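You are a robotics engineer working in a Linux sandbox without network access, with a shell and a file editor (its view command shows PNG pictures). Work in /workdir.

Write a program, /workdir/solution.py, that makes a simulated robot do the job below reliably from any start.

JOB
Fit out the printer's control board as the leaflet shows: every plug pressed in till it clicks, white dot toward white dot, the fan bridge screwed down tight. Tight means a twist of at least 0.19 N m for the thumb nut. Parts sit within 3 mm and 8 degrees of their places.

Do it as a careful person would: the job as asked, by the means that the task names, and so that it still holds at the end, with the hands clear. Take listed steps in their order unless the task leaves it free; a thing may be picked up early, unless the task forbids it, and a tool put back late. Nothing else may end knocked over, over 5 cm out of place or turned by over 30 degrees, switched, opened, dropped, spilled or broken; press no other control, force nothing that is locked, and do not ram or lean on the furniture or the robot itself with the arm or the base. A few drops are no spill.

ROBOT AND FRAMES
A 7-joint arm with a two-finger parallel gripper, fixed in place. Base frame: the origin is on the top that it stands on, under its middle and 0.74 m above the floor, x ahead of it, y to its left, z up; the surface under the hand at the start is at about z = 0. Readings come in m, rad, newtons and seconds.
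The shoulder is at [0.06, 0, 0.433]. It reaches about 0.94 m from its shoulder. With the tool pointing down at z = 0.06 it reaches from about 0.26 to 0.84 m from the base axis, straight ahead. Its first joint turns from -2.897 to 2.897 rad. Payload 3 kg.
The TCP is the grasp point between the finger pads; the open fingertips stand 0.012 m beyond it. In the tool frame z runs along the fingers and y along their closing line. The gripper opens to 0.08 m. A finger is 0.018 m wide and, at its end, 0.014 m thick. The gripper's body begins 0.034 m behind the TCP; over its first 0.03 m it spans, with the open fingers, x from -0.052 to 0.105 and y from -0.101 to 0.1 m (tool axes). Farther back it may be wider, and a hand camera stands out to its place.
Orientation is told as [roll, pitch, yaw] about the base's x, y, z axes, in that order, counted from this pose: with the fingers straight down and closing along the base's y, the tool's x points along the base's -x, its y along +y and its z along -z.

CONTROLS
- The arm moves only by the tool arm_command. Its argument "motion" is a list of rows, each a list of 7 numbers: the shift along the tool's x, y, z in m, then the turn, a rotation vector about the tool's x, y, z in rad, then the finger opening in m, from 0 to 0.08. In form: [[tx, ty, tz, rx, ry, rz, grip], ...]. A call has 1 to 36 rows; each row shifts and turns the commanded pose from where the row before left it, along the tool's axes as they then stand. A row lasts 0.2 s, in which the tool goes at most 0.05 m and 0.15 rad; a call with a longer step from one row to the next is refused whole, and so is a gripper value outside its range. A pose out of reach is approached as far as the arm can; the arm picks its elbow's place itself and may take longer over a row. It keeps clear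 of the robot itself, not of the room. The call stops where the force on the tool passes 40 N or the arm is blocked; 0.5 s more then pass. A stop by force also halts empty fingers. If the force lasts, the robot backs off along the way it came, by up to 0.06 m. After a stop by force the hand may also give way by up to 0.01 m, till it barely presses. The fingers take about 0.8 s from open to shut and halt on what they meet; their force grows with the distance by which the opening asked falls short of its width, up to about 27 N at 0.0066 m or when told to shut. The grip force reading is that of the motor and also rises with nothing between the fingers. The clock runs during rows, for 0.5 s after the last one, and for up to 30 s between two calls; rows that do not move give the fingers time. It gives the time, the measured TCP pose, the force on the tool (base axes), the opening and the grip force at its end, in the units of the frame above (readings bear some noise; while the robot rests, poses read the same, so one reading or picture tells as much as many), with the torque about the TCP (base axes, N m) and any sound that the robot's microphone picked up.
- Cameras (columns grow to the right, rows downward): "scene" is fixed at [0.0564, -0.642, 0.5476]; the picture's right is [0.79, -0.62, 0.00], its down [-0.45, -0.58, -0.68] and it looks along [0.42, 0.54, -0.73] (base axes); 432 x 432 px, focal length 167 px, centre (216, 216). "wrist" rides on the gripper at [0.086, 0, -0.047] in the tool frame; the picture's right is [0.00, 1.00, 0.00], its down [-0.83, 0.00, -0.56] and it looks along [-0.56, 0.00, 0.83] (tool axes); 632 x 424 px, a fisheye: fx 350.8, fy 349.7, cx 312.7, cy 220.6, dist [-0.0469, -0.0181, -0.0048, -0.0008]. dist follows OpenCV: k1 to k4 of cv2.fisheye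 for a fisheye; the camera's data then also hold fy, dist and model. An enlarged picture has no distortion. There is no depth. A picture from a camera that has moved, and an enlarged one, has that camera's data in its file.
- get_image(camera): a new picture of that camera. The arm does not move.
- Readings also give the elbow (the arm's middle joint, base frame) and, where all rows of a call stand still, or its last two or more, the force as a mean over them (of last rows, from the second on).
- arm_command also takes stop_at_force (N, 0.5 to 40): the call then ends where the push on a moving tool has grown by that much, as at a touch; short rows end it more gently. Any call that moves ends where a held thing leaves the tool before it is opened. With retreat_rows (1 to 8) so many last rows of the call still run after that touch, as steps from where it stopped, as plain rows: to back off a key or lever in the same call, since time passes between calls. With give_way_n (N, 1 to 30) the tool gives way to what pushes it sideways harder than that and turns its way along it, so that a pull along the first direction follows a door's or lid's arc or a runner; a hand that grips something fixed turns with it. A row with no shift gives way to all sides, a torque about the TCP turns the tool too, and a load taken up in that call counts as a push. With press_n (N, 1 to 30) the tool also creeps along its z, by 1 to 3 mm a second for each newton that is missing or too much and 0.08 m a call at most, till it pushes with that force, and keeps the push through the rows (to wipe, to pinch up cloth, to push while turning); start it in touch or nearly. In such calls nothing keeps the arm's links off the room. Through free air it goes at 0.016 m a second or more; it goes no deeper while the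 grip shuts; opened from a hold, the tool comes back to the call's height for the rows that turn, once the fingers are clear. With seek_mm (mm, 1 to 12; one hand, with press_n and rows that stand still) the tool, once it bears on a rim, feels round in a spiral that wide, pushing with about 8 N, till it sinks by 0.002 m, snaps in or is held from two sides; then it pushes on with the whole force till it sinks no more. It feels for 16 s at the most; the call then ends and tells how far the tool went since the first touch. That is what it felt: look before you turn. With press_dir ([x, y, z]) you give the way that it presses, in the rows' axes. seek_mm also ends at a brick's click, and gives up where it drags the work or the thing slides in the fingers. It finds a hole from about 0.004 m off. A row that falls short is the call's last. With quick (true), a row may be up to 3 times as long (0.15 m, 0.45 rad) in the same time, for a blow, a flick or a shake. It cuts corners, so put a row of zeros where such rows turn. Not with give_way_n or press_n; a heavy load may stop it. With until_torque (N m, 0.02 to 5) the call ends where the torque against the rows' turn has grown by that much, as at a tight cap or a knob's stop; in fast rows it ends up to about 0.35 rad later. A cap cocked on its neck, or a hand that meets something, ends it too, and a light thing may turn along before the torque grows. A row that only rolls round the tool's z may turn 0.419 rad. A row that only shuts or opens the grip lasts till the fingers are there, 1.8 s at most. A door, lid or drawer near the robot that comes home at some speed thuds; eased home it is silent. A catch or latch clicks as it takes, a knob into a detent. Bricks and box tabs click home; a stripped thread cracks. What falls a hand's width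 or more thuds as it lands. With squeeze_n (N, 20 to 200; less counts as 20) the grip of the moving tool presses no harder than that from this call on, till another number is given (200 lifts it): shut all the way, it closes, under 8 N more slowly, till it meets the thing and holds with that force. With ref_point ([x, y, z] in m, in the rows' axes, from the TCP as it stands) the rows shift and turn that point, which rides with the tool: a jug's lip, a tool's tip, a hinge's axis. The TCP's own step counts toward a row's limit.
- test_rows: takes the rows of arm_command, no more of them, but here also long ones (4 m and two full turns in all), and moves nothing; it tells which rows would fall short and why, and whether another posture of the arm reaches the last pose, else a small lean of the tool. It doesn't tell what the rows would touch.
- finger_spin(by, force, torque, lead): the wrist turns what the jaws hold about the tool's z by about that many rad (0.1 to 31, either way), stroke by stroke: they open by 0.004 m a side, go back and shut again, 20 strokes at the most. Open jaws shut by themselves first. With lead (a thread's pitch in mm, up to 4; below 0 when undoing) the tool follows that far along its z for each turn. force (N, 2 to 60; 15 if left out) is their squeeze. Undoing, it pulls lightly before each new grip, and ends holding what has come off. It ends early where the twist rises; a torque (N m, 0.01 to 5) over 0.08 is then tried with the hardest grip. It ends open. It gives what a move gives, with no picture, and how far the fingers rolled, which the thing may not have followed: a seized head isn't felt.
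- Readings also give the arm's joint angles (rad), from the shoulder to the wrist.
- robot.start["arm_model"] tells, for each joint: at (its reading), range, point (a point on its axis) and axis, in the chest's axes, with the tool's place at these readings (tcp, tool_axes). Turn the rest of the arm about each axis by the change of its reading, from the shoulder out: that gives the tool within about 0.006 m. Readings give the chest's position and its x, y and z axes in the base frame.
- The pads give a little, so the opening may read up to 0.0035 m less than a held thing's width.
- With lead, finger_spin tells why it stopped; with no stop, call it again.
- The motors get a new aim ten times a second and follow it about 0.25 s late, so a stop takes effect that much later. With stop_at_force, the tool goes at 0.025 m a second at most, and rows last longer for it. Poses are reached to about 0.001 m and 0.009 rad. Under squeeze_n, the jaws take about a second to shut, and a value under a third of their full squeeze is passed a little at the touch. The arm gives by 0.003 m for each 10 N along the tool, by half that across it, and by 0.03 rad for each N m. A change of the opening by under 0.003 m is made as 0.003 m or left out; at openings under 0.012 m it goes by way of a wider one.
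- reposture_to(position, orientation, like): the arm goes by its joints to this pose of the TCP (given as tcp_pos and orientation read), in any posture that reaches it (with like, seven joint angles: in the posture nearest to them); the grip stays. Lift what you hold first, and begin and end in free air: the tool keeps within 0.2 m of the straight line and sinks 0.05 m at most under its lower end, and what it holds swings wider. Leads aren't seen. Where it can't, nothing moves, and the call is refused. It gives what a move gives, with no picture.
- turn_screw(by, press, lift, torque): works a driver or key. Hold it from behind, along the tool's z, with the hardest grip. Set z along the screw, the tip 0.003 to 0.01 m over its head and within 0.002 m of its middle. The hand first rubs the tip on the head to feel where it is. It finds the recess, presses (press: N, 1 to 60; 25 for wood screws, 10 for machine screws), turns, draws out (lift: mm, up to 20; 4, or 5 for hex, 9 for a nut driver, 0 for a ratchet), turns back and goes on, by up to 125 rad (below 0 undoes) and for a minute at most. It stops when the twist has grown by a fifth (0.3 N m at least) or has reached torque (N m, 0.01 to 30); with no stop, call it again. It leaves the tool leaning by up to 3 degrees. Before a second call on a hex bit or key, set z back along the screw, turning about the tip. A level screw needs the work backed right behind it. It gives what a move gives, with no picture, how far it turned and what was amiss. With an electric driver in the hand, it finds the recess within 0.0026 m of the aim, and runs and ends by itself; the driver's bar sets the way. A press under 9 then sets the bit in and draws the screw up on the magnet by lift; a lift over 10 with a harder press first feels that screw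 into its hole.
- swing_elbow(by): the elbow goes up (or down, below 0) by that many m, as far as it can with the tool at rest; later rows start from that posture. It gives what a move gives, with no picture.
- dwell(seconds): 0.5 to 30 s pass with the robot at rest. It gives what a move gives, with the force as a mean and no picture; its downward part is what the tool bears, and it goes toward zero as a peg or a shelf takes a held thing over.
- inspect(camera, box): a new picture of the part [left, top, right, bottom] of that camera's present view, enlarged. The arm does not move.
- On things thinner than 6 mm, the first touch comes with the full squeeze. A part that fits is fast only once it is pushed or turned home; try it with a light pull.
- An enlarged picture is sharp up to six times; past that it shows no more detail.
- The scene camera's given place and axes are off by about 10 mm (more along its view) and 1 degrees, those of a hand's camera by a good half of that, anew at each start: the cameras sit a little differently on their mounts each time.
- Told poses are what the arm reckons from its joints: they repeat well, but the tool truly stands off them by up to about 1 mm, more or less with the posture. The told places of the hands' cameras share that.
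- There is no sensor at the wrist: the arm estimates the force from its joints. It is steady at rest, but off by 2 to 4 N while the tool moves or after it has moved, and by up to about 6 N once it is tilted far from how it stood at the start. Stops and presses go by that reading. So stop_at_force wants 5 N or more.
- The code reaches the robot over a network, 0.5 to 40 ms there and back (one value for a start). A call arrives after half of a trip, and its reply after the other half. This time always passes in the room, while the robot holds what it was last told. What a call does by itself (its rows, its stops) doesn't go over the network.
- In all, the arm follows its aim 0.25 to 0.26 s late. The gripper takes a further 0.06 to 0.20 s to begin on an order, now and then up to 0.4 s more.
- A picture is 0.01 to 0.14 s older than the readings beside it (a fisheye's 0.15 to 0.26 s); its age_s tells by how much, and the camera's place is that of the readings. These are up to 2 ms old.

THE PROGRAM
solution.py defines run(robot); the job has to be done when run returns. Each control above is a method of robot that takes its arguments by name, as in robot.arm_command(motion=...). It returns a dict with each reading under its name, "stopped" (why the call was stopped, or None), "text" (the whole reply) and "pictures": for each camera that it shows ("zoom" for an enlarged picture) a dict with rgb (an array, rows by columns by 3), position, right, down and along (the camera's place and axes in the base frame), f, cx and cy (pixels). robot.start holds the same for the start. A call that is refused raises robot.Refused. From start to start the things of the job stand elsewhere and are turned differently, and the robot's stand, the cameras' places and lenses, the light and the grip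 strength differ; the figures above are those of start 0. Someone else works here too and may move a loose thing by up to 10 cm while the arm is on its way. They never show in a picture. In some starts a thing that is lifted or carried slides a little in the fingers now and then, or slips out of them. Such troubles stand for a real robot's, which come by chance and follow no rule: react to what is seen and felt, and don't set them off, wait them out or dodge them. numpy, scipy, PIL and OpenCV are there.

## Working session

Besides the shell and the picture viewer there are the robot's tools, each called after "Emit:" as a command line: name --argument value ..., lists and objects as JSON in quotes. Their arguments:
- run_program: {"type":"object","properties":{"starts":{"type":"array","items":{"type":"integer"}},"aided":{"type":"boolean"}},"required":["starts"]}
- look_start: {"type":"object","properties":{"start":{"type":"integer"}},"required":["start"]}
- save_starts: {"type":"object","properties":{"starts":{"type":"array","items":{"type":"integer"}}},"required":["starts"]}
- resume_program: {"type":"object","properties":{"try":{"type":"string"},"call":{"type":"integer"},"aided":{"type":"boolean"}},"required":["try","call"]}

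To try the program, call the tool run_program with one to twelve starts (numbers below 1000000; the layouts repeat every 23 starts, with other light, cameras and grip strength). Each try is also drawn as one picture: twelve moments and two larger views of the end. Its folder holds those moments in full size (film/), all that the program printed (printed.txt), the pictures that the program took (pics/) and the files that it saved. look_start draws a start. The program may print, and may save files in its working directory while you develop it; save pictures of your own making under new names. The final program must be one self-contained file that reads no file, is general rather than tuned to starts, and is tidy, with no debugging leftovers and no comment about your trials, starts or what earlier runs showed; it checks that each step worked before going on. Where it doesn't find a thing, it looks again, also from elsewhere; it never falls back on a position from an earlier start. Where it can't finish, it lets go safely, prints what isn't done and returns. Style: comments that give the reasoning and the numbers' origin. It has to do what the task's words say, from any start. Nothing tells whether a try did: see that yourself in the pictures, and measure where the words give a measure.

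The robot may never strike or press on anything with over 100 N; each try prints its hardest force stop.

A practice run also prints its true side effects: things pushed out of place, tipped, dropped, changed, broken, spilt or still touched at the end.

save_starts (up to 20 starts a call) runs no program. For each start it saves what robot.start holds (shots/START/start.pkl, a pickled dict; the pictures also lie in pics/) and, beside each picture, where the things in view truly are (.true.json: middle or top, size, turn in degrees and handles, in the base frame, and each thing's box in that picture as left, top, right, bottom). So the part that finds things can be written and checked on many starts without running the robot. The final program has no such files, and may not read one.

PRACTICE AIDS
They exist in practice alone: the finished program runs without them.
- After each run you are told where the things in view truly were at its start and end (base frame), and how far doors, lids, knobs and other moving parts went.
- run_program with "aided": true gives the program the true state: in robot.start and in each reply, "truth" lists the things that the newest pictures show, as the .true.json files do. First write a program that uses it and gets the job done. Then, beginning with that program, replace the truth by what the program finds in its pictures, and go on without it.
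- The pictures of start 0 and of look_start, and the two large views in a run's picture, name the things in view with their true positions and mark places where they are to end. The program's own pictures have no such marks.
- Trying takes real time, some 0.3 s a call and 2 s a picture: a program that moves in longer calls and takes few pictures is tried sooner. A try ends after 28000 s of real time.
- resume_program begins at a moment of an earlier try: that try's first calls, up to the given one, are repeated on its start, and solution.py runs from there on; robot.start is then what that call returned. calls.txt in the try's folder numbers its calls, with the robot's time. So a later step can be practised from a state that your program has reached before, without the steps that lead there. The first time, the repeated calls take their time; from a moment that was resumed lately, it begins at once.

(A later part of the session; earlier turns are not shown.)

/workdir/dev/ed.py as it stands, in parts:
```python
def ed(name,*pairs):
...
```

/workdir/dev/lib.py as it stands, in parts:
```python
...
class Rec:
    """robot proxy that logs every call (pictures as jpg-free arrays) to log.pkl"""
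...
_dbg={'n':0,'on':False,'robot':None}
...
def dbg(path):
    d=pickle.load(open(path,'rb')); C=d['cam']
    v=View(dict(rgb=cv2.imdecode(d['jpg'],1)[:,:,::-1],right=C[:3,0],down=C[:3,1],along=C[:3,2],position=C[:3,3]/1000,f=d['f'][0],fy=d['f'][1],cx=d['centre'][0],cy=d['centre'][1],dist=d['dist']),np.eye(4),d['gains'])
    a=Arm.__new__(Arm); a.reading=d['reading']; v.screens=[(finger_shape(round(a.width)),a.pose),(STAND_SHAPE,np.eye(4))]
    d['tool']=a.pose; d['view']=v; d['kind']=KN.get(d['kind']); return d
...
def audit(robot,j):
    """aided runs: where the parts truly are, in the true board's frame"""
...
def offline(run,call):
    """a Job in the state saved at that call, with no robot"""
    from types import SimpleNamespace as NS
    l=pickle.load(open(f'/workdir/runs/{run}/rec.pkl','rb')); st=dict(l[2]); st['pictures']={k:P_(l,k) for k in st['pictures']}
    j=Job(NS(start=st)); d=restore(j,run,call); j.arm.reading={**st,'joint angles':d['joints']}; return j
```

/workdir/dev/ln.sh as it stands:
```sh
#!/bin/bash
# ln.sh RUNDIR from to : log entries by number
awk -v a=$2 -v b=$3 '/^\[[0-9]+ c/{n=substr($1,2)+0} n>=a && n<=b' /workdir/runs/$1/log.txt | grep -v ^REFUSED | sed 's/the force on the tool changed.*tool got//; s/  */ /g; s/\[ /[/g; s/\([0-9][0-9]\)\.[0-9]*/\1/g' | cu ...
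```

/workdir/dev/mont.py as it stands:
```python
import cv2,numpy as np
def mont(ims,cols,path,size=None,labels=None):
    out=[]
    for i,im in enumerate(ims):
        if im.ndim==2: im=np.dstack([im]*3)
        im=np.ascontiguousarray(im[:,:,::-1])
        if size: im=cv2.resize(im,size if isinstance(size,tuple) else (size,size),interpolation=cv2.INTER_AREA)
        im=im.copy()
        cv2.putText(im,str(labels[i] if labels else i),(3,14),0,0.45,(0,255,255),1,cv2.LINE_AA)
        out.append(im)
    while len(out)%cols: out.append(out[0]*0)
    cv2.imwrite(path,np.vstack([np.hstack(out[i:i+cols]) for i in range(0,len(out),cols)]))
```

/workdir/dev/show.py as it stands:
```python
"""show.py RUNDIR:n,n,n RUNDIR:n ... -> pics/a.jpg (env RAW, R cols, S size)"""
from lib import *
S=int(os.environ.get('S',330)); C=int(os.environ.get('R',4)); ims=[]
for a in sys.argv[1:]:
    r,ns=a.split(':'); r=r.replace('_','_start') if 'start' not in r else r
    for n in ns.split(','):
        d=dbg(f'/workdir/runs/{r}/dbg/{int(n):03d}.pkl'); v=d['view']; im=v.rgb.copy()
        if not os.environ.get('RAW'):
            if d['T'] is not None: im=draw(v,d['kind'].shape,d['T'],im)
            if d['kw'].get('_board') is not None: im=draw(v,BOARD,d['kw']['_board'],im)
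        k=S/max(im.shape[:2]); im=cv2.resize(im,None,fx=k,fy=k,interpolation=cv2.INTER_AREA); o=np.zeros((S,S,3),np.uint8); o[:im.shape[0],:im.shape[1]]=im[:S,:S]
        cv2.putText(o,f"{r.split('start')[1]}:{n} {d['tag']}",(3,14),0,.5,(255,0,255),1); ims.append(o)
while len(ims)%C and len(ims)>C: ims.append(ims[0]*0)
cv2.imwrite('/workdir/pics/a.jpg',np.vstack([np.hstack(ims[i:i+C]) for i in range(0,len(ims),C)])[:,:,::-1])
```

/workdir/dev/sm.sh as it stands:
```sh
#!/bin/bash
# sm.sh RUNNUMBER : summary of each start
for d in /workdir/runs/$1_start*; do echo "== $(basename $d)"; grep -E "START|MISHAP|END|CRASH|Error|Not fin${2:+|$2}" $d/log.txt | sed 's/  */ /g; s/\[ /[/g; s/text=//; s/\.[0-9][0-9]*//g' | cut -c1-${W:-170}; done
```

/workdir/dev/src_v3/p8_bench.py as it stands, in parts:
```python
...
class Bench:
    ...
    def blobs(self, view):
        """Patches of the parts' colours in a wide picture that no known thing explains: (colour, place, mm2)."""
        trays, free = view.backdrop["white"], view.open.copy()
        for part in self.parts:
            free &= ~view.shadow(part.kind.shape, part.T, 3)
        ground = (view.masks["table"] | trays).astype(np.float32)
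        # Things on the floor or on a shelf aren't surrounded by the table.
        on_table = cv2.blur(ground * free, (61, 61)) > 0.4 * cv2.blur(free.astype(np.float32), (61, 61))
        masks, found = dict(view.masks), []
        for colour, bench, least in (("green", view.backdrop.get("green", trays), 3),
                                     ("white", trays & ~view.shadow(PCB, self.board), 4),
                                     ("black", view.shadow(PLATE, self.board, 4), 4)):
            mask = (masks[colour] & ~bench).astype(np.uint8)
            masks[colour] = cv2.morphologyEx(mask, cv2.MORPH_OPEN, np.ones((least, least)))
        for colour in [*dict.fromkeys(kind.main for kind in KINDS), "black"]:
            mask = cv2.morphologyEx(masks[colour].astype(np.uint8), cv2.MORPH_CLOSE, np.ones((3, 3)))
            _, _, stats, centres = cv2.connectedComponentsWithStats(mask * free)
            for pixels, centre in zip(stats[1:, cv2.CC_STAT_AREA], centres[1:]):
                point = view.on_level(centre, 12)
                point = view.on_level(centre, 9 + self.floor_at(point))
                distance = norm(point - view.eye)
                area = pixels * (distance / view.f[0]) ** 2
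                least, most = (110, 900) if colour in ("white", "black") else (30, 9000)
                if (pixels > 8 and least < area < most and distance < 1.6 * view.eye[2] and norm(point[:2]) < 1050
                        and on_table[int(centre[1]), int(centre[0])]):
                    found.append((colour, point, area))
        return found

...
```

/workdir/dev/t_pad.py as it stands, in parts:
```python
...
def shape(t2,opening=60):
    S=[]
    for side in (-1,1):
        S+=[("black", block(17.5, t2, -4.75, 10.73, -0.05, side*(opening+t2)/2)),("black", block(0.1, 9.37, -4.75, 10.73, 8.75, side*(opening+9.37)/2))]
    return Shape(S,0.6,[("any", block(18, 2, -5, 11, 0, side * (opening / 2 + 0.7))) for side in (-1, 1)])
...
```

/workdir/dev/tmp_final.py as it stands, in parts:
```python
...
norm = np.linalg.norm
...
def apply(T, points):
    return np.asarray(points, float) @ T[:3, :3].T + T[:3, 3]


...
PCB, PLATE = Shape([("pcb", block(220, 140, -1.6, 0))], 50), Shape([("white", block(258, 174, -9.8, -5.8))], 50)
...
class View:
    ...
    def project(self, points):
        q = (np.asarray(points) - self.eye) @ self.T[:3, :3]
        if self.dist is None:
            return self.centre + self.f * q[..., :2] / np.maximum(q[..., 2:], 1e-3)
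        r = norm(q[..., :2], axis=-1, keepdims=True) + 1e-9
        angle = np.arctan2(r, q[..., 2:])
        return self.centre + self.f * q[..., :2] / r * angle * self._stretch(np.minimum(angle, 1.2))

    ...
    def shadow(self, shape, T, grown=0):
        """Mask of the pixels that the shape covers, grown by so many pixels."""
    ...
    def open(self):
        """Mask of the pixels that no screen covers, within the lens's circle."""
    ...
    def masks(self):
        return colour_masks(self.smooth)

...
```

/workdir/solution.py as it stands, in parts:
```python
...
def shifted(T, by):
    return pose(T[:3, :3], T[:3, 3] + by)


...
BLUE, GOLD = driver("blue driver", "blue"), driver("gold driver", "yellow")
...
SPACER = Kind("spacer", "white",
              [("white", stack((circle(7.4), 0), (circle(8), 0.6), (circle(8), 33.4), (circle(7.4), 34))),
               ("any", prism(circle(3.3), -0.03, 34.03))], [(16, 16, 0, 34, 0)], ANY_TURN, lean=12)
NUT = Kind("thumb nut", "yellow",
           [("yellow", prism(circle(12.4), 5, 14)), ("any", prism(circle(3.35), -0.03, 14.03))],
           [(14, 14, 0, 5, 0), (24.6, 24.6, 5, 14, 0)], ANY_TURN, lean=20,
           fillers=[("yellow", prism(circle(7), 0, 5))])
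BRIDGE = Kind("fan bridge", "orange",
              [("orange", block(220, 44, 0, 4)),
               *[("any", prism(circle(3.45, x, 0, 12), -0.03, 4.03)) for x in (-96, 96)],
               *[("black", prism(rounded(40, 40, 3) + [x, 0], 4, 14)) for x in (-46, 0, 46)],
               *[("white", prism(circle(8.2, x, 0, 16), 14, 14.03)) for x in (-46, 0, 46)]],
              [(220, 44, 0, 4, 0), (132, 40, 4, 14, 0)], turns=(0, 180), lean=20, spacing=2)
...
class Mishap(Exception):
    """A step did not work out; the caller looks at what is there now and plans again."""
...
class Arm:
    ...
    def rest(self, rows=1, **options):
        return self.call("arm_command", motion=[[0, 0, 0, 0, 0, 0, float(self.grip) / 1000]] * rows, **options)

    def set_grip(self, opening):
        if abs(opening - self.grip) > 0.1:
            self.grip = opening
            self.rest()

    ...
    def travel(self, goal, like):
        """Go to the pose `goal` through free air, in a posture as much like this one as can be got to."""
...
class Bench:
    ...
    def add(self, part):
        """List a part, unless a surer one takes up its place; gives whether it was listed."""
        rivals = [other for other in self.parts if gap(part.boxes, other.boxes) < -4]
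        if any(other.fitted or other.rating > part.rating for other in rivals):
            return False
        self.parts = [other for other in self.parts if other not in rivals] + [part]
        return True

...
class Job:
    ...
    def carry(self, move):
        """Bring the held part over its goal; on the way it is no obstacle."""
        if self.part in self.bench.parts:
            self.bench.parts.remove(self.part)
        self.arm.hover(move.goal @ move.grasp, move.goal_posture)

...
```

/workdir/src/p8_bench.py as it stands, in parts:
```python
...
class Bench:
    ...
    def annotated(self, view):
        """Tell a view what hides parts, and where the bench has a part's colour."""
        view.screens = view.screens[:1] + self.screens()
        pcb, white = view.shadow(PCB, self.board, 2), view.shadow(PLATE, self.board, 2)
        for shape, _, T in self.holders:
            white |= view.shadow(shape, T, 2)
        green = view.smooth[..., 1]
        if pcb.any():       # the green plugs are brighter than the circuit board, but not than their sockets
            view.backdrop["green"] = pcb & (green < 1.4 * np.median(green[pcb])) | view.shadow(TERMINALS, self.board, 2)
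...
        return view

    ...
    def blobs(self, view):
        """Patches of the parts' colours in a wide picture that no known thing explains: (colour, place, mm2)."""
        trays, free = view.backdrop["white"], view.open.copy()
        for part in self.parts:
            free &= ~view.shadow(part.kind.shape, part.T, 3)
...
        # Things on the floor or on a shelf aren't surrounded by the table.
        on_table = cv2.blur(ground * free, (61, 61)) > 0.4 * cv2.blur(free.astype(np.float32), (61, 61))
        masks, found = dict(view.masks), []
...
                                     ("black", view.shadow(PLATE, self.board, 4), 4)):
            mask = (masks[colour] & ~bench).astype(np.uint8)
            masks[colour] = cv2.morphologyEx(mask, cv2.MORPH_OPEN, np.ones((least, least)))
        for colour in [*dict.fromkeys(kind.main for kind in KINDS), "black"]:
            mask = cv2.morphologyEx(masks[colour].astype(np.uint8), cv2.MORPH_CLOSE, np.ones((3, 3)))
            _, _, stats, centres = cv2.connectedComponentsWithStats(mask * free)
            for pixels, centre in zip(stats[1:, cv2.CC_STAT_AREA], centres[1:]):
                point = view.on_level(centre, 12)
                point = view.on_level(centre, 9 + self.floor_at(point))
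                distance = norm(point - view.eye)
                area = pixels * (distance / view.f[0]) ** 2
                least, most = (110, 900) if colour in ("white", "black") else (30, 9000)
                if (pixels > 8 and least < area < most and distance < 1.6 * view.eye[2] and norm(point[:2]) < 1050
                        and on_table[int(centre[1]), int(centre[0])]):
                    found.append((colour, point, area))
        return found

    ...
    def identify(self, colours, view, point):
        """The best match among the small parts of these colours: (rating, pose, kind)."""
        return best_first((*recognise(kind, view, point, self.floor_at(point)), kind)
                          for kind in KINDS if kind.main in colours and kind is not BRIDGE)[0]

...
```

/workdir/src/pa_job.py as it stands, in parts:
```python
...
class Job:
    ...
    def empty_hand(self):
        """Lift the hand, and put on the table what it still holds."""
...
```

```bash
cd /workdir/dev && grep -n 'backdrop' ../src/*.py | cut -c1-170; python - <<'EOF'
from ed import ed
s=open('/workdir/src/p8_bench.py').read()
if 'white & ~view.shadow(PCB' not in s:
    ed('p8','''        view.backdrop["white"] = white
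''','''        view.backdrop["white"] = white & ~view.shadow(PCB, self.board)
''','''        ground = (view.masks["table"] | trays).astype(np.float32)
''','''        ground = (view.masks["table"] | trays | view.shadow(PCB, self.board)).astype(np.float32)
''','''        for colour, bench, least in (("green", view.backdrop.get("green", trays), 3),
                                     ("white", trays & ~view.shadow(PCB, self.board), 4),
''','''        for colour, bench, least in (("green", view.backdrop.get("green", trays), 3), ("white", trays, 4),
''')
EOF
cat > t_sp.py <<'EOF'
from lib import *
j=offline('051_start138',47); b=j.bench
W=dbg('/workdir/runs/051_start138/dbg/041.pkl'); wide=b.annotated(W['view']); bl=[x for x in b.blobs(wide) if x[0]=='white']
for n in range(42,51):
    v=b.annotated(dbg(f'/workdir/runs/051_start138/dbg/{n:03d}.pkl')['view'])
    p=min(bl,key=lambda x:norm(v.project(x[1][None])[0]-v.size/2))
    r,T,k=b.identify({'white'},v,p[1]); print(n,p[1].round(),round(p[2]),round(r,2),None if T is None else (apply(T,k.shape.middle).round(),T[2,:3].round(2)))
EOF
python t_sp.py; sed -n 1,35p ../src/p6_find.py
```

```text
../src/p5_view.py:16:        self.backdrop = {}          # for a colour, the mask of where the bench itself has it
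../src/p6_find.py:129:        if self.colours[0] in view.backdrop:
../src/p6_find.py:130:            seen[:, 0] *= 1 - 0.5 * view.backdrop[self.colours[0]][row, column].T
../src/p6_find.py:211:    mask = view.masks[kind.main] & ~view.backdrop.get(kind.main, np.False_)
../src/p8_bench.py:85:            view.backdrop["green"] = pcb & (green < 1.4 * np.median(green[pcb])) | view.shadow(TERMINALS, self.board, 2)
../src/p8_bench.py:86:        view.backdrop["white"] = white
../src/p8_bench.py:265:        trays, free = view.backdrop["white"], view.open.copy()
../src/p8_bench.py:272:        for colour, bench, least in (("green", view.backdrop.get("green", trays), 3),
# ----------------------------------------------------------------------------------------------
# Colours, and finding a part's pose with no first guess
# ----------------------------------------------------------------------------------------------

# Hue (degrees), its tolerance and the least saturation of the colours, once the picture is
# balanced so that the table has TABLE_COLOUR. The table has the heat sinks' hue, but is paler.
TABLE_COLOUR = np.array([100.0, 121, 142])
HUES = {"blue": (220, 18, 0.52), "purple": (272, 26, 0.3), "yellow": (47, 15, 0.32),
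        "orange": (20, 11, 0.35), "red": (353, 15, 0.22), "green": (128, 22, 0.2),
        "teal": (177, 13, 0.3), "pcb": (138, 32, 0.2)}


def white_balance(rgb):
    """A camera's colour gains, from a wide picture: the table is the bluest large thing in it."""
    pixels = cv2.blur(np.array(rgb, np.float32), (3, 3))[::3, ::3].reshape(-1, 3)
    pixels = pixels[pixels.min(1) > 35]
    blueness = pixels[:, 2] / pixels[:, 0]
    table = np.median(pixels[abs(np.log(blueness / np.percentile(blueness, 90))) < 0.12], axis=0)
    return (TABLE_COLOUR / table * table[1] / TABLE_COLOUR[1]).astype(np.float32)


def colour_masks(rgb):
    """Masks of the named colours in a balanced picture."""
    rgb = rgb.astype(np.float32) + 0.5
    hue, saturation, value = cv2.split(cv2.cvtColor(rgb, cv2.COLOR_RGB2HSV))
    tinted = value * saturation > 11
    masks = {name: (abs((hue - middle + 180) % 360 - 180) < span) & (saturation > least) & tinted
             for name, (middle, span, least) in HUES.items()}
    plain = ~np.any(list(masks.values()), axis=0)
    masks["table"] = plain & (rgb[..., 2] > 1.15 * rgb[..., 0]) & (abs(hue - 208) < 30) & (value > 32)
    masks["black"] = plain & ~masks["table"] & (value < 95)
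    masks["white"] = plain & ~masks["table"] & (value > 65)
    return masks

Traceback (most recent call last):
  File "/workdir/dev/t_sp.py", line 2, in <module>
    j=offline('051_start138',47); b=j.bench
  File "/workdir/dev/lib.py", line 110, in offline
    j=Job(NS(start=st)); d=restore(j,run,call); j.arm.reading={**st,'joint angles':d['joints']}; return j
  File "/workdir/src/pa_job.py", line 13, in __init__
    self.arm = Arm(robot)
               ~~~^^^^^^^
  File "/workdir/src/p7_arm.py", line 35, in __init__
    self.wide = View(robot.start["pictures"]["wrist"])
                     ~~~~~~~~~~~~~~~~~~~~~~~^^^^^^^^^
KeyError: 'wrist'
```

```bash
cd /workdir/dev && sed -i "s/^j=offline('051_start138',47); b=j.bench/j=offline('049_start138',941); restore(j,'051_start138',47); b=j.bench/" t_sp.py && python t_sp.py; sed -n 98,147p ../src/p6_find.py
```

```text
42 [ 317. -260.   19.] 211 0.38 (array([ 332., -266.,   27.]), array([-0.29,  0.16, -0.94]))
43 [ 355. -220.   19.] 187 0.35 (array([ 360., -219.,   29.]), array([ 0.02, -0.  ,  1.  ]))
44 [ 348. -288.   19.] 401 0.28 (array([ 354., -284.,   27.]), array([-0.03, -0.07, -1.  ]))
45 [ 390. -236.   19.] 623 1.5 (array([ 392., -235.,   18.]), array([-0.62, -0.78,  0.07]))
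46 [ 348. -288.   19.] 401 0.43 (array([ 351., -268.,   27.]), array([ 0.13,  0.03, -0.99]))
47 [ 381. -292.   19.] 186 0.41 (array([ 386., -298.,   27.]), array([-0.28,  0.5 ,  0.82]))
48 [ 374. -316.   19.] 114 0.74 (array([ 388., -306.,   30.]), array([0.41, 0.91, 0.02]))
49 [ 395. -311.   19.] 155 0.58 (array([ 395., -311.,   32.]), array([-0.37, -0.19,  0.91]))
50 [ 395. -311.   19.] 155 0.5 (array([ 395., -311.,   30.]), array([-0.05,  0.26, -0.96]))

    SIZE = 40

    def __init__(self, kind):
        self.shape = shape = kind.shape
        main = kind.main
        self.colours = sorted(set(shape.colours) - {"any"}, key=lambda name: (name != main, name))
        self.pitch = 1.2 * norm(shape.high - shape.low) / self.SIZE
        steps = (np.arange(self.SIZE) - (self.SIZE - 1) / 2) * self.pitch
        self.grid = np.stack([*np.meshgrid(steps, steps), np.zeros((self.SIZE,) * 2)], -1).reshape(-1, 3)
        self.sides = [swing(Z, direction) for direction in sphere(260)]
        self.anchors, pictures = [], []
        for R in self.sides:
            anchor = shape.middle
            for _ in range(2):
                origins = anchor + self.grid @ R.T
                labels = self.labels(origins, np.tile(R[:, 2], (len(origins), 1)))
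                centred, anchor = anchor, origins[labels[0]].mean(0) if labels[0].any() else anchor
            self.anchors.append(centred)
            pictures.append(labels.ravel())
        self.pictures = np.array(pictures, np.float32)

    def labels(self, origins, directions):
        names = np.array(self.shape.colours + [""])[self.shape.first_hit(origins, directions)]
        return np.array([names == name for name in self.colours])

    def sampled(self, view, points):
        """The view's colours at these points, like labels(); a half where it may be the bench that shows."""
        pixels = np.clip(view.project(points).round(), 0, view.size - 1).astype(int)
        column, row = pixels.reshape(-1, self.SIZE ** 2, 2).T
        seen = np.stack([view.masks[name][row, column].T for name in self.colours], 1).astype(np.float32)
        if self.colours[0] in view.backdrop:
            seen[:, 0] *= 1 - 0.5 * view.backdrop[self.colours[0]][row, column].T
        return seen

    def guesses(self, view, centre, count):
        """The most different poses that explain the blob of the main colour round `centre`."""
        frames = [swing(Z, centre - view.eye) @ about(Z, a) for a in range(0, 360, 8)]
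        seen = self.sampled(view, centre + np.array([self.grid @ F.T for F in frames]))
        weight = np.where(np.arange(len(self.colours)) == 0, 1, 0.6)[:, None].astype(np.float32)
        scores = self.pictures @ ((seen - np.float32(0.5)) * weight).reshape(len(frames), -1).T
        found = []
        for flat in np.argsort(-scores, axis=None)[:600]:
            i, j = divmod(flat, len(frames))
            R = frames[j] @ self.sides[i].T
            if all(np.trace(R.T @ T[:3, :3]) < 1 + 2 * math.cos(math.radians(22)) for T in found):
                found.append(pose(R, centre - R @ self.anchors[i]))
                if len(found) == count:
                    break
        return found
```

```bash
cd /workdir && cat > dev/sol_drop2.py <<'EOF'
import sys,time,traceback; sys.path.insert(0,'/workdir/dev')
import lib
from lib import *
# bench test of the recovery: some parts are let go over the board or a tray
def run(robot):
    out=sys.stdout; sys.stdout=open('log.txt','w'); t0=time.time()
    rng=np.random.default_rng(int(robot.start['pictures']['wrist']['rgb'].sum()))
    robot=Rec(robot); J=lib.Job; jobs=[]
    def make(r):
        j=J(r); jobs.append(j); lib._dbg.update(on=True,robot=robot,arm=j.arm,job=j)
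        fit_part,do_step=j.fit_part,j.do_step; dropped=set()
        def fp(planner,move,depth):
            k=j.part.kind
            if j.done not in dropped and (dropped.add(j.done) or rng.random()<(0.9 if k is SPACER else 0.25 if k is BLUE else 0.5)):
                j.carry(move)
                for _ in range(8):
                    tray=rng.random()<0.3
                    p=apply(j.bench.holders[rng.integers(2)][2],rng.uniform(-1,1,3)*[80,50,0]) if tray else apply(j.bench.board,rng.uniform(-1,1,3)*[120,80,0])
                    try: j.arm.travel(shifted(j.arm.aim,(p-j.arm.aim[:3,3])*[1,1,0]),j.arm.joints)
                    except NoWay: continue
                    j.arm.set_grip(j.arm.width+12); j.arm.rest(2); j.arm.set_grip(0)
                    raise Mishap('TEST %s over %s'%(k.name,'tray' if tray else 'board'))
            return fit_part(planner,move,depth)
        def ds(kind,place,depth):
            try: do_step(kind,place,depth)
            except Mishap as m:
                print('FAILED STEP',kind.name,m)
                if kind in (SPACER,BRIDGE,NUT): raise
                j.empty_hand()
        j.fit_part,j.do_step=fp,ds
        return j
    lib.Job=make
    try: lib.run(robot)
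    except Exception: traceback.print_exc(file=sys.stdout); print('CRASH')
    try: audit(robot,jobs[0])
    except Exception: traceback.print_exc(file=sys.stdout)
    print('END done',jobs[0].done,'real',round(time.time()-t0),'cpu',round(time.process_time()),'calls',robot.n)
    sys.stdout.flush(); sys.stdout=out
EOF
cp dev/sol_drop2.py solution.py
```

```text
(no output)
```

Emit:
run_program --starts '[129,136,141,145]' --aided true

```text
start 129: the program ran to its end; ended at 1935 s after 1202 calls; force stops 0; side effects: none; picture: runs/052_start129/film.png
truly, at the start (base frame, m): fan bridge middle [0.292, 0.169, 0.007], turned 26.0 degrees; white spacer middle [0.67, 0.105, 0.017], turned -138.0 degrees; white spacer middle [0.223, -0.273, 0.017], turned 42.0 degrees; blue motor driver middle [0.716, 0.125, 0.008], turned -80.0 degrees; blue motor driver middle [0.84, 0.154, 0.008], turned -139.0 degrees; blue motor driver middle [0.632, 0.323, 0.014], turned -14.0 degrees; blue motor driver middle [0.528, 0.24, 0.008], turned -91.0 degrees; gold motor driver middle [0.398, 0.354, 0.008], turned -92.0 degrees; green terminal plug middle [0.265, -0.062, 0.014], turned -146.0 degrees; green terminal plug middle [0.164, 0.041, 0.008], turned -67.0 degrees; green terminal plug middle [0.324, 0.064, 0.008], turned 109.0 degrees; red fuse middle [0.442, -0.049, 0.007], turned -137.0 degrees; yellow fuse middle [0.345, -0.246, 0.003], turned 134.0 degrees; orange relay middle [0.454, 0.226, 0.009], turned 21.0 degrees; wireless module middle [0.265, -0.166, 0.026], turned -135.0 degrees; teal firmware stick middle [0.233, -0.099, 0.027], turned -135.0 degrees
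truly, at the end (base frame, m): fan bridge middle [0.292, 0.169, 0.007], turned 26.0 degrees; white spacer middle [0.353, 0.018, 0.011], turned 121.0 degrees; white spacer middle [0.223, -0.273, 0.017], turned 38.0 degrees; blue motor driver middle [0.542, 0.069, 0.023], turned -135.0 degrees; blue motor driver middle [0.52, 0.046, 0.023], turned -135.0 degrees; blue motor driver middle [0.541, 0.095, 0.025], turned 141.0 degrees; blue motor driver middle [0.565, 0.091, 0.023], turned -135.0 degrees; gold motor driver middle [0.474, 0.001, 0.023], turned -135.0 degrees; green terminal plug middle [0.513, 0.146, 0.022], turned -135.0 degrees; green terminal plug middle [0.495, 0.127, 0.022], turned -135.0 degrees; green terminal plug middle [0.532, 0.164, 0.022], turned -135.0 degrees; red fuse middle [0.475, 0.108, 0.022], turned -135.0 degrees; yellow fuse middle [0.46, 0.092, 0.021], turned -135.0 degrees; orange relay middle [0.44, 0.072, 0.023], turned -135.0 degrees; wireless module middle [0.419, 0.051, 0.031], turned -134.0 degrees; teal firmware stick middle [0.4, 0.033, 0.032], turned -135.0 degrees

start 136: the program ran to its end; ended at 2597 s after 1797 calls; force stops 1, the hardest at 40 N; side effects: none; picture: runs/052_start136/film.png
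truly, at the start (base frame, m): fan bridge middle [0.1, -0.452, 0.007], turned -93.0 degrees; white spacer middle [0.399, -0.094, 0.017], turned -131.0 degrees; white spacer middle [0.028, -0.585, 0.017], turned -168.0 degrees; blue motor driver middle [0.396, -0.307, 0.008], turned -59.0 degrees; blue motor driver middle [0.038, -0.306, 0.008], turned 64.0 degrees; blue motor driver middle [0.13, -0.289, 0.008], turned 56.0 degrees; blue motor driver middle [-0.022, -0.316, 0.008], turned 171.0 degrees; gold motor driver middle [0.203, -0.273, 0.008], turned -99.0 degrees; green terminal plug middle [0.084, -0.694, 0.008], turned -145.0 degrees; green terminal plug middle [0.029, -0.759, 0.008], turned 12.0 degrees; green terminal plug middle [0.28, -0.66, 0.014], turned 97.0 degrees; red fuse middle [0.166, -0.456, 0.007], turned 1.0 degrees; yellow fuse middle [0.323, -0.669, 0.003], turned -17.0 degrees; orange relay middle [0.362, -0.403, 0.009], turned -94.0 degrees; wireless module middle [0.24, -0.82, 0.026], turned -98.0 degrees; teal firmware stick middle [0.174, -0.786, 0.027], turned -98.0 degrees
truly, at the end (base frame, m): fan bridge middle [0.285, -0.451, 0.052], turned -90.0 degrees; blue motor driver middle [0.285, -0.386, 0.023], turned -90.0 degrees; blue motor driver middle [0.285, -0.45, 0.023], turned -89.0 degrees; green terminal plug middle [0.21, -0.358, 0.022], turned -90.0 degrees; green terminal plug middle [0.21, -0.384, 0.022], turned -90.0 degrees; green terminal plug middle [0.21, -0.41, 0.022], turned -90.0 degrees; red fuse middle [0.21, -0.438, 0.021], turned 91.0 degrees; yellow fuse middle [0.21, -0.46, 0.021], turned -90.0 degrees; orange relay middle [0.21, -0.488, 0.023], turned -90.0 degrees; wireless module middle [0.21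, -0.517, 0.031], turned -91.0 degrees; teal firmware stick middle [0.21, -0.544, 0.032], turned -90.0 degrees; thumb nut middle [0.285, -0.354, 0.057], turned -54.0 degrees; thumb nut middle [0.285, -0.546, 0.056], turned 80.0 degrees; leaflet middle [0.536, -0.423, 0.133], turned -92.0 degrees; driver holder middle [0.226, -0.16, 0.006], turned -86.0 degrees; plug holder middle [0.215, -0.746, 0.006], turned -98.0 degrees

start 141: the program ran to its end; ended at 1782 s after 1086 calls; force stops 0; side effects: none; picture: runs/052_start141/film.png
truly, at the start (base frame, m): fan bridge middle [0.383, 0.151, 0.007], turned 3.0 degrees; white spacer middle [0.395, 0.092, 0.017], turned 43.0 degrees; white spacer middle [0.517, 0.418, 0.017], turned 123.0 degrees; blue motor driver middle [0.368, 0.383, 0.012], turned 175.0 degrees; blue motor driver middle [0.348, 0.058, 0.008], turned -81.0 degrees; blue motor driver middle [0.239, 0.401, 0.008], turned 105.0 degrees; blue motor driver middle [0.148, 0.414, 0.008], turned -130.0 degrees; gold motor driver middle [0.274, 0.321, 0.012], turned -93.0 degrees; green terminal plug middle [0.546, 0.017, 0.008], turned 0.0 degrees; green terminal plug middle [0.521, 0.378, 0.012], turned 17.0 degrees; green terminal plug middle [0.62, 0.323, 0.014], turned 139.0 degrees; red fuse middle [0.566, 0.269, 0.009], turned -174.0 degrees; yellow fuse middle [0.785, 0.244, 0.003], turned -28.0 degrees; orange relay middle [0.285, 0.064, 0.009], turned 125.0 degrees; wireless module middle [0.73, 0.305, 0.026], turned 0.0 degrees; teal firmware stick middle [0.705, 0.235, 0.027], turned 0.0 degrees
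truly, at the end (base frame, m): fan bridge middle [0.383, 0.151, 0.007], turned 3.0 degrees; white spacer middle [0.733, 0.248, 0.023], turned 11.0 degrees; white spacer middle [0.304, 0.336, 0.028], turned 123.0 degrees; blue motor driver middle [0.336, 0.335, 0.023], turned 0.0 degrees; blue motor driver middle [0.432, 0.335, 0.023], turned 0.0 degrees; blue motor driver middle [0.368, 0.335, 0.023], turned 0.0 degrees; blue motor driver middle [0.4, 0.335, 0.023], turned 0.0 degrees; gold motor driver middle [0.464, 0.335, 0.023], turned 0.0 degrees; green terminal plug middle [0.36, 0.26, 0.022], turned 1.0 degrees; green terminal plug middle [0.308, 0.26, 0.022], turned 0.0 degrees; green terminal plug middle [0.334, 0.26, 0.022], turned 0.0 degrees; red fuse middle [0.388, 0.26, 0.021], turned 0.0 degrees; yellow fuse middle [0.41, 0.26, 0.021], turned 0.0 degrees; orange relay middle [0.438, 0.26, 0.023], turned 0.0 degrees; wireless module middle [0.469, 0.26, 0.031], turned 0.0 degrees; teal firmware stick middle [0.494, 0.26, 0.032], turned 0.0 degrees

start 145: the program ran to its end; ended at 1844 s after 1259 calls; force stops 0; side effects: none; picture: runs/052_start145/film.png
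truly, at the start (base frame, m): fan bridge middle [0.0, -0.4, 0.007], turned 2.0 degrees; white spacer middle [0.359, -0.192, 0.017], turned -14.0 degrees; white spacer middle [0.176, -0.657, 0.017], turned -147.0 degrees; blue motor driver middle [0.203, -0.256, 0.015], turned -142.0 degrees; blue motor driver middle [0.077, -0.236, 0.008], turned 103.0 degrees; blue motor driver middle [0.331, -0.285, 0.008], turned -165.0 degrees; blue motor driver middle [0.138, -0.259, 0.014], turned 99.0 degrees; gold motor driver middle [0.347, -0.374, 0.009], turned -32.0 degrees; green terminal plug middle [0.089, -0.763, 0.008], turned -166.0 degrees; red fuse middle [0.193, -0.618, 0.003], turned 179.0 degrees; yellow fuse middle [0.075, -0.601, 0.003], turned 36.0 degrees; orange relay middle [0.264, -0.213, 0.012], turned -3.0 degrees; wireless module middle [0.355, -0.774, 0.026], turned -81.0 degrees; teal firmware stick middle [0.282, -0.761, 0.027], turned -81.0 degrees; thumb nut middle [0.113, -0.329, 0.007], turned -153.0 degrees; thumb nut middle [-0.071, -0.694, 0.007], turned -59.0 degrees
truly, at the end (base frame, m): fan bridge middle [0.285, -0.45, 0.052], turned 90.0 degrees; white spacer middle [0.285, -0.546, 0.028], turned 90.0 degrees; blue motor driver middle [0.285, -0.482, 0.023], turned -90.0 degrees; gold motor driver middle [0.285, -0.514, 0.023], turned -90.0 degrees; green terminal plug middle [0.152, -0.038, 0.008], turned 69.0 degrees; green terminal plug middle [0.21, -0.384, 0.023], turned -89.0 degrees; green terminal plug middle [0.21, -0.358, 0.022], turned -89.0 degrees; red fuse middle [0.21, -0.438, 0.021], turned -90.0 degrees; yellow fuse middle [0.21, -0.46, 0.021], turned -91.0 degrees; orange relay middle [0.21, -0.488, 0.023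], turned -90.0 degrees; wireless module middle [0.21, -0.52, 0.031], turned -90.0 degrees; teal firmware stick middle [0.21, -0.544, 0.032], turned -91.0 degrees; thumb nut middle [0.285, -0.354, 0.056], turned -104.0 degrees; thumb nut middle [0.277, -0.449, 0.066], turned -3.0 degrees; leaflet middle [0.511, -0.333, 0.133], turned -85.0 degrees; driver holder middle [0.192, -0.178, 0.006], turned -93.0 degrees
```

```bash
cd /workdir && cp dev/final_v3.py solution.py; W=120 dev/sm.sh 052 FAILED | sed 's/; the commanded pose is now the measured one//'
```

```text
== 052_start129
[43 c59] START count=[4 0 3 1 2 1 1 1 2 1 2] t=54
[130 c229] MISHAP TEST blue driver over board at=[453 74 92] t=319
[200 c349] MISHAP the blue driver is nowhere to be seen at=[558 25 153] t=464
[235 c405] MISHAP the blue driver is nowhere to be seen at=[558 24 153] t=514
[268 c459] MISHAP the blue driver is nowhere to be seen at=[558 24 153] t=563
FAILED STEP blue driver the blue driver is nowhere to be seen
[296 c504] MISHAP stopped in row 16: the held thing left the tool at=[421 29
[349 c611] MISHAP the held thing left the tool at=[493 206 86] t=790
[408 c710] MISHAP the held thing left the tool at=[407 270 93] t=939
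[426 c747] MISHAP stopped in row 21: the held thing left the tool at=[374 28
[467 c830] MISHAP TEST red fuse over board at=[528 155. 87] t=1121
[568 c1022] MISHAP TEST firmware stick over board at=[443 -18 106. ] t=1395
[609 c1103] MISHAP TEST spacer over board at=[370 36 96] t=1508
[621 c1121] MISHAP stopped in row 4: the held thing left the tool at=[223 -2
[628 c1142] MISHAP the spacer isn't where it was at=[801 107 83] t=1627
[634 c1152] MISHAP there is no place to look from at=[604 121. 120] t=1638
[638 c1159] MISHAP there is no place to look from at=[581 81 116] t=1677
[642 c1165] MISHAP there is no place to look from at=[581 81 116] t=1714
[646 c1171] MISHAP there is no place to look from at=[582 81 116] t=1750
[650 c1177] MISHAP there is no place to look from at=[582 80 116] t=1787
[654 c1183] MISHAP there is no place to look from at=[582 81 116] t=1824
[658 c1189] MISHAP there is no place to look from at=[581 81 116] t=1861
[662 c1195] MISHAP there is no place to look from at=[581 81 116] t=1898
FAILED STEP spacer there is no place to look from
Not finished, as there is no place to look from. Not fitted: spacer, spacer, fan bridge, thumb nut, thumb nut
END done 13 real 2054 cpu 780 calls 1202
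== 052_start136
[47 c59] START count=[4 1 3 1 1 1 1 1 2 1 2] t=42
[84 c130] MISHAP the held thing left the tool at=[-41 -413 93] t=154
[99 c170] MISHAP TEST blue driver over board at=[297 -397 92] t=212
[126 c207] MISHAP the hand didn't get down to the blue driver at=[-38 -309. 32] t=260
[195 c335] MISHAP TEST gold driver over board at=[182 -452 92. ] t=449
[236 c411] MISHAP TEST green plug over board at=[277 -392 87] t=554
[284 c508] MISHAP TEST green plug over board at=[287 -454 87] t=704
[294 c530] MISHAP the held thing left the tool at=[88. -514 91] t=732
[304 c550] MISHAP the held thing left the tool at=[-15 -539 83] t=761
[312 c566] MISHAP the fingers missed the green plug at=[55 -465 19] t=781
[366 c666] MISHAP TEST green plug over board at=[192 -414 87] t=916
[400 c730] MISHAP TEST red fuse over board at=[319 -463 91] t=1012
[440 c815] MISHAP TEST yellow fuse over board at=[224 -330 88] t=1139
[510 c979] MISHAP TEST relay over board at=[315 -449 88] t=1396
[571 c1123] MISHAP TEST wireless module over board at=[207 -334 99] t=1620
[621 c1229] MISHAP TEST firmware stick over board at=[276 -415 103] t=1754
[657 c1304] MISHAP TEST spacer over board at=[310 -335 95] t=1854
[697 c1373] MISHAP stopped in row 6: the held thing left the tool at=[27 -58
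[717 c1417] MISHAP TEST spacer over board at=[295 -474 96. ] t=2018
[756 c1465] MISHAP the spacer isn't where it was at=[408 -609 81] t=2048
[790 c1507] MISHAP the spacer isn't where it was at=[411 -609 79] t=2079
[823 c1548] MISHAP the spacer isn't where it was at=[413 -607 80. ] t=2105
[885 c1644] MISHAP TEST fan bridge over board at=[215 -433 85] t=2219
END done 18 real 2010 cpu 182 calls 1797
== 052_start141
[45 c66] START count=[4 1 3 1 1 1 1 1 2 1 2] t=51
[114 c199] MISHAP TEST blue driver over board at=[431 375 92] t=252
[255 c468] MISHAP TEST green plug over board at=[336 265 87] t=654
[303 c575] MISHAP TEST green plug over tray at=[87 298 87] t=819
[402 c779] MISHAP TEST relay over tray at=[192 234. 87] t=1135
[479 c912] MISHAP TEST spacer over board at=[314 331 96] t=1312
[512 c969] MISHAP TEST spacer over tray at=[732 246 96] t=1385
[556 c1034] MISHAP there is no way to take the spacer at=[705 473 100] t=1465
[559 c1039] MISHAP there is no place to look from at=[552 332 103] t=1470
[562 c1044] MISHAP there is no place to look from at=[551 333 104] t=1505
[565 c1049] MISHAP there is no place to look from at=[552. 333 104. ] t=1539
[568 c1054] MISHAP there is no place to look from at=[552 333 104] t=1573
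[571 c1059] MISHAP there is no place to look from at=[552 333 103] t=1608
[574 c1064] MISHAP there is no place to look from at=[551 333 104] t=1642
[577 c1069] MISHAP there is no place to look from at=[552 332 104] t=1676
[580 c1074] MISHAP there is no place to look from at=[552 333 103] t=1712
[583 c1079] MISHAP there is no place to look from at=[551 333 103] t=1746
FAILED STEP spacer there is no place to look from
Not finished, as there is no place to look from. Not fitted: spacer, fan bridge, thumb nut, thumb nut
END done 14 real 1662 cpu 492 calls 1086
== 052_start145
[38 c51] START count=[4 1 3 1 1 1 1 1 2 1 2] t=42
[41 c53] MISHAP the blue driver isn't where it was at=[330 -284 84. ] t=48
[85 c140] MISHAP TEST blue driver over board at=[226 -347 92] t=170
[212 c369] MISHAP TEST green plug over tray at=[214 -128 87] t=498
[272 c482] MISHAP there is no way to take the green plug at=[206 -55. 83] t=707
[276 c492] MISHAP there is no way to take the green plug at=[206 -56 83] t=748
[280 c501] MISHAP there is no way to take the green plug at=[206 -55 83] t=789
FAILED STEP green plug there is no way to take the green plug
[345 c629] MISHAP TEST relay over board at=[304 -345 87] t=986
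[388 c720] MISHAP TEST wireless module over tray at=[242 -155. 100] t=1117
[415 c771] MISHAP the wireless module has slid in the fingers at=[210 -512 50] t=1188
[493 c911] MISHAP TEST spacer over board at=[218 -560 95] t=1388
[531 c986] MISHAP TEST fan bridge over tray at=[297 -689 85] t=1488
[577 c1084] MISHAP TEST thumb nut over board at=[277 -448 85] t=1701
[616 c1143] MISHAP the thumb nut is nowhere to be seen at=[329 -465 154. ] t=1749
[654 c1199] MISHAP the thumb nut is nowhere to be seen at=[330 -465 154] t=1793
[690 c1253] MISHAP the thumb nut is nowhere to be seen at=[329 -464 154. ] t=1839
FAILED STEP thumb nut the thumb nut is nowhere to be seen
Not finished, as the thumb nut is nowhere to be seen. Not fitted: thumb nut
END done 17 real 1545 cpu 263 calls 1259
```

```bash
cd /workdir
W=200 dev/ln.sh 052_start129 131 160 | grep -E "scan|examine blue|inplace" | cut -c1-230; echo; W=200 dev/ln.sh 052_start129 609 640 | grep -v -E "\] (board|depth)" | cut -c1-200
```

```text
[132 c234] scan blobs=['blue [543 102] 211', 'white [483 140] 130', 'white [520 181] 180', 'white [500 158] 115', 'white [477 106] 132', 'white [513 135] 127', 'white [530 152] 145', 'white [507 88] 2
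[134 c237] inplace blue driver [521 44 25] up [0.03 -0.37 0.93] ratings=[0.34] off=[-1.95 0.78 3.88]

[609 c1103] MISHAP text=TEST spacer over board at=[370 36 96] t=1508
[610 c1107] scan blobs=['blue [546 105] 137', 'white [349 14] 397', 'white [502 88] 141', 'white [478 139] 113']
[611 c1108] examine blue driver [555 89 24] up [0.83 -0.38 0.41] ratings=[0.66]
[612 c1110] inplace spacer [592 120 29] up [0.02 -0. 1. ] ratings=[0.46] off=[3.64 5.95 1.12]
[613 c1110] plan spacer purpose=fit cost=1.21 lean=0 width=15 opening=31 tcp=[0. 0. 28] up=[-0. -0.01 -1. ] d=[548 61]
[614 c1113] refit spacer [223 -272 16] up [-0. 0. -1.] ratings=[1.77 1.77] dot=0 change=[-1.31 -0.08 33 -157 83 -0.19] settle=0.31
[615 c1113] plan spacer purpose=fit cost=1.0 lean=0 width=15 opening=31 tcp=[0. 0. 28] up=[-0. -0. -1.] d=[1.36 20]
[616 c1115] refit spacer [223 -272 16] up [0. -0. 1.] ratings=[1.77 1.77] dot=0 change=[0.44 -0.65 -0.54 0.05 0.07 -1.89] settle=0.46
[617 c1115] plan spacer purpose=fit cost=1.01 lean=0 width=15 opening=31 tcp=[0. 0. 28] up=[0. 0. -1.] d=[0.75 39]
[618 c1117] refit spacer [223 -272 16] up [-0. 0. 1.] ratings=[1.75 1.75] dot=0 change=[0.38 0.06 -0.7 -0.09 0.12 -0.8 ] settle=0.78
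[619 c1117] plan spacer purpose=fit cost=0.99 lean=0 width=15 opening=31 tcp=[0. 0. 28] up=[0. 0. -1.] d=[1.38 14]
[620 c1120] grip off=[0.15 -0.1 -0.05] width=16 want=15 force=[-1.5 -0.6 0.1] ff=44
[621 c1121] MISHAP text=stopped in row 4: the held thing left the tool; the commanded pose is now the measured one at=[223 -271 72] t=1540
[622 c1125] scan blobs=['white [472 -50] 136', 'white [223 -272] 227', 'black [529 -501] 239']
[623 c1127] inplace spacer [589 119 37] up [-0.01 -0.02 1. ] ratings=[0.38] off=[1.09 4.97 9.06]
[624 c1127] plan spacer purpose=shift cost=29 lean=0 width=31 opening=80 tcp=[2.21 -4.71 19] up=[0.21 0. -0.98] d=[193 80]
[625 c1134] refit spacer [820 95 9.8] up [0.86 -0.47 -0.22] ratings=[0.97 1.01] dot=0 change=[33 -4.42 9.42 64 -60 -110] settle=1.52
[626 c1134] plan spacer purpose=shift cost=39 lean=0 width=36 opening=80 tcp=[8.21 -10 19] up=[-0.41 -0. -0.91] d=[7.1 157]
[627 c1142] refit spacer [813 75 18 ] up [0.19 -0.47 0.86] ratings=[0.11 0.52] dot=0 change=[1.98 -19 -4.25 51 -46 36] settle=0.28
[628 c1142] MISHAP text=the spacer isn't where it was at=[801 107 83] t=1627
[629 c1147] scan blobs=['blue [536 98] 94', 'white [834 54] 327', 'white [568 46] 114']
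[630 c1148] examine blue driver [553 89 20] up [-0.87 0.29 0.4 ] ratings=[0.57]
[631 c1149] examine spacer [833 45 18] up [0.16 0.08 -0.98] ratings=[0.67]
[632 c1150] examine spacer [564 32 27] up [0.09 -0.03 -1. ] ratings=[0.42]
[633 c1152] inplace spacer [592 119 29] up [0.01 -0.01 1. ] ratings=[0.53] off=[3.73 5.23 1.48]
[634 c1152] MISHAP text=there is no place to look from at=[604 121 120] t=1638
[635 c1156] scan blobs=['white [834 55] 318']
[636 c1157] examine spacer [830 54 13] up [-0.87 0.47 -0.17] ratings=[0.93]
[637 c1159] inplace spacer [594 117 31] up [0.06 -0.02 1. ] ratings=[0.14] off=[5.34 2.19 3.39]
[638 c1159] MISHAP text=there is no place to look from at=[581 81 116] t=1677
[639 c1162] scan blobs=['white [847 45] 177']
[640 c1163] examine spacer [842 41 13] up [0.86 0.47 0.21] ratings=[0.85]
```

```bash
cd /workdir && W=200 dev/ln.sh 052_start141 512 560 | grep -E "scan|refit|MISH|examine spacer.*=\[(0\.[89]|1\.)" | cut -c1-200; echo; W=200 dev/ln.sh 052_start136 717 830 | grep -E "refit|MISH|examine spacer.*=\[(0\.[89]|1\.)" | cut -c1-170;  echo; W=200 dev/ln.sh 052_start145 577 600 | grep -E "scan|refit|MISH|examine thumb" | cut -c1-200 | head
```

```text
[512 c969] MISHAP text=TEST spacer over tray at=[732 246 96] t=1385
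[513 c973] scan blobs=['white [502 238] 123', 'white [355 241] 155']
[517 c979] scan blobs=['green [440 235] 49', 'white [305 239] 159', 'white [306 296] 157', 'white [335 241] 110', 'white [494 239] 161']
[523 c986] scan blobs=['white [394 223] 402', 'black [148 215] 682']
[526 c991] scan blobs=['white [308 228] 212', 'white [284 292] 215', 'white [162 328] 129', 'black [129 222] 702', 'black [87 239] 202']
[532 c998] scan blobs=['white [301 296] 128']
[534 c1001] scan blobs=['white [477 296] 128']
[536 c1004] scan blobs=[]
[537 c1006] scan blobs=['white [378 299] 276', 'white [351 335] 138', 'white [339 360] 158']
[541 c1011] scan blobs=['white [421 257] 313', 'white [398 261] 211', 'white [305 241] 142', 'black [116 224] 799']
[543 c1013] examine spacer [408 260 38] up [-0.97 0.25 0.05] ratings=[0.9]
[546 c1017] scan blobs=['white [381 219] 464', 'black [210 232] 183']
[549 c1022] scan blobs=['black [117 45] 726']
[550 c1023] examine spacer [104 26 10] up [0.99 0.07 -0.15] ratings=[0.9]
[551 c1027] scan blobs=['white [281 298] 176']
[553 c1031] scan blobs=['white [704 505] 113', 'white [384 305] 227', 'white [491 289] 579', 'black [682 304] 117', 'black [727 304] 123', 'black [730 253] 123']
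[554 c1032] examine spacer [696 514 22] up [0.03 -0.05 1. ] ratings=[1.18]
[555 c1034] refit spacer [700 523 10] up [-0.94 -0.31 0.1 ] ratings=[0.35 1. ] dot=0 change=[0.14 -11 9.14 -80 -36 -53] settle=-1.4
[556 c1034] MISHAP text=there is no way to take the spacer at=[705 473 100] t=1465
[557 c1037] scan blobs=['white [514 314] 147']
[559 c1039] MISHAP text=there is no place to look from at=[552 332 103] t=1470
[560 c1042] scan blobs=['white [322 367] 279']

[717 c1417] MISHAP text=TEST spacer over board at=[295 -474 96 ] t=2018
[753 c1463] examine spacer [411 -608 18] up [-0.29 -0.13 -0.95] ratings=[1.35]
[755 c1465] refit spacer [426 -604 17 ] up [0.62 -0.26 0.74] ratings=[0.46 0.53] dot=0 change=[18 15 2.15 24 11 -58] settle=0.47
[756 c1465] MISHAP text=the spacer isn't where it was at=[408 -609 81] t=2048
[787 c1505] examine spacer [412 -608 18] up [-0.36 -0.13 -0.92] ratings=[1.38]
[789 c1507] refit spacer [418 -601 6.6] up [-0.17 -0.1 -0.98] ratings=[0.5 0.65] dot=0 change=[10 9.8 20 173 7.21 -19] settle=9.62
[790 c1507] MISHAP text=the spacer isn't where it was at=[411 -609 79] t=2079
[820 c1546] examine spacer [413 -606 15] up [-0.27 0.53 -0.8 ] ratings=[1.56]
[822 c1548] refit spacer [415 -601 5.6] up [-0.08 -0.14 0.99] ratings=[0.7 0.84] dot=0 change=[10 6.7 -15 53 17 142] settle=9.5
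[823 c1548] MISHAP text=the spacer isn't where it was at=[413 -607 80 ] t=2105

[577 c1084] MISHAP text=TEST thumb nut over board at=[277 -448 85] t=1701
[579 c1090] scan blobs=['white [190 -543] 171', 'white [191 -355] 173', 'white [206 -475] 294', 'white [206 -451] 344', 'white [193 -409] 170', 'white [192 -383] 158', 'white [215 -422] 261', 'white [
[581 c1094] scan blobs=['green [188 -421] 184', 'green [188 -459] 246', 'green [187 -506] 215', 'white [247 -355] 151', 'white [192 -384] 127', 'white [193 -409] 159', 'white [192 -436] 110', 'white [
[585 c1099] scan blobs=[]
[586 c1101] scan blobs=[]
[587 c1103] scan blobs=['white [236 -1.] 165', 'white [250 -355] 170', 'black [156 -98] 669']
[590 c1108] scan blobs=[]
[591 c1110] scan blobs=[]
[592 c1112] scan blobs=['white [243 -433] 120', 'white [196 -411] 118', 'white [245 -354] 130', 'white [316 -346] 115']
[593 c1114] scan blobs=['green [188 -461] 205', 'green [192 -425] 126', 'green [187 -410] 42', 'white [194 -411] 143', 'white [194 -385] 118', 'white [214 -458] 498', 'white [216 -420] 199']
```

```bash
cd /workdir; W=200 dev/ln.sh 052_start129 1 609 | grep -E "examine spacer.*=\[(0\.9[5-9]|1\.)" | cut -c1-120; cd dev && S=380 python show.py 052_129:132,610,625 052_141:513,554 052_136:753,755 052_145:579
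```

```text
[27 c34] examine spacer [670 106 17] up [0.01 0. -1. ] ratings=[1.65]
[35 c45] examine spacer [224 -271 17] up [0.01 -0. -1. ] ratings=[1.67]
[213 c371] examine spacer [884 -2.9 25] up [0.26 0.02 -0.97] ratings=[1.03]
[234 c405] examine spacer [812 94 16] up [0.45 0.33 0.83] ratings=[0.95]
```

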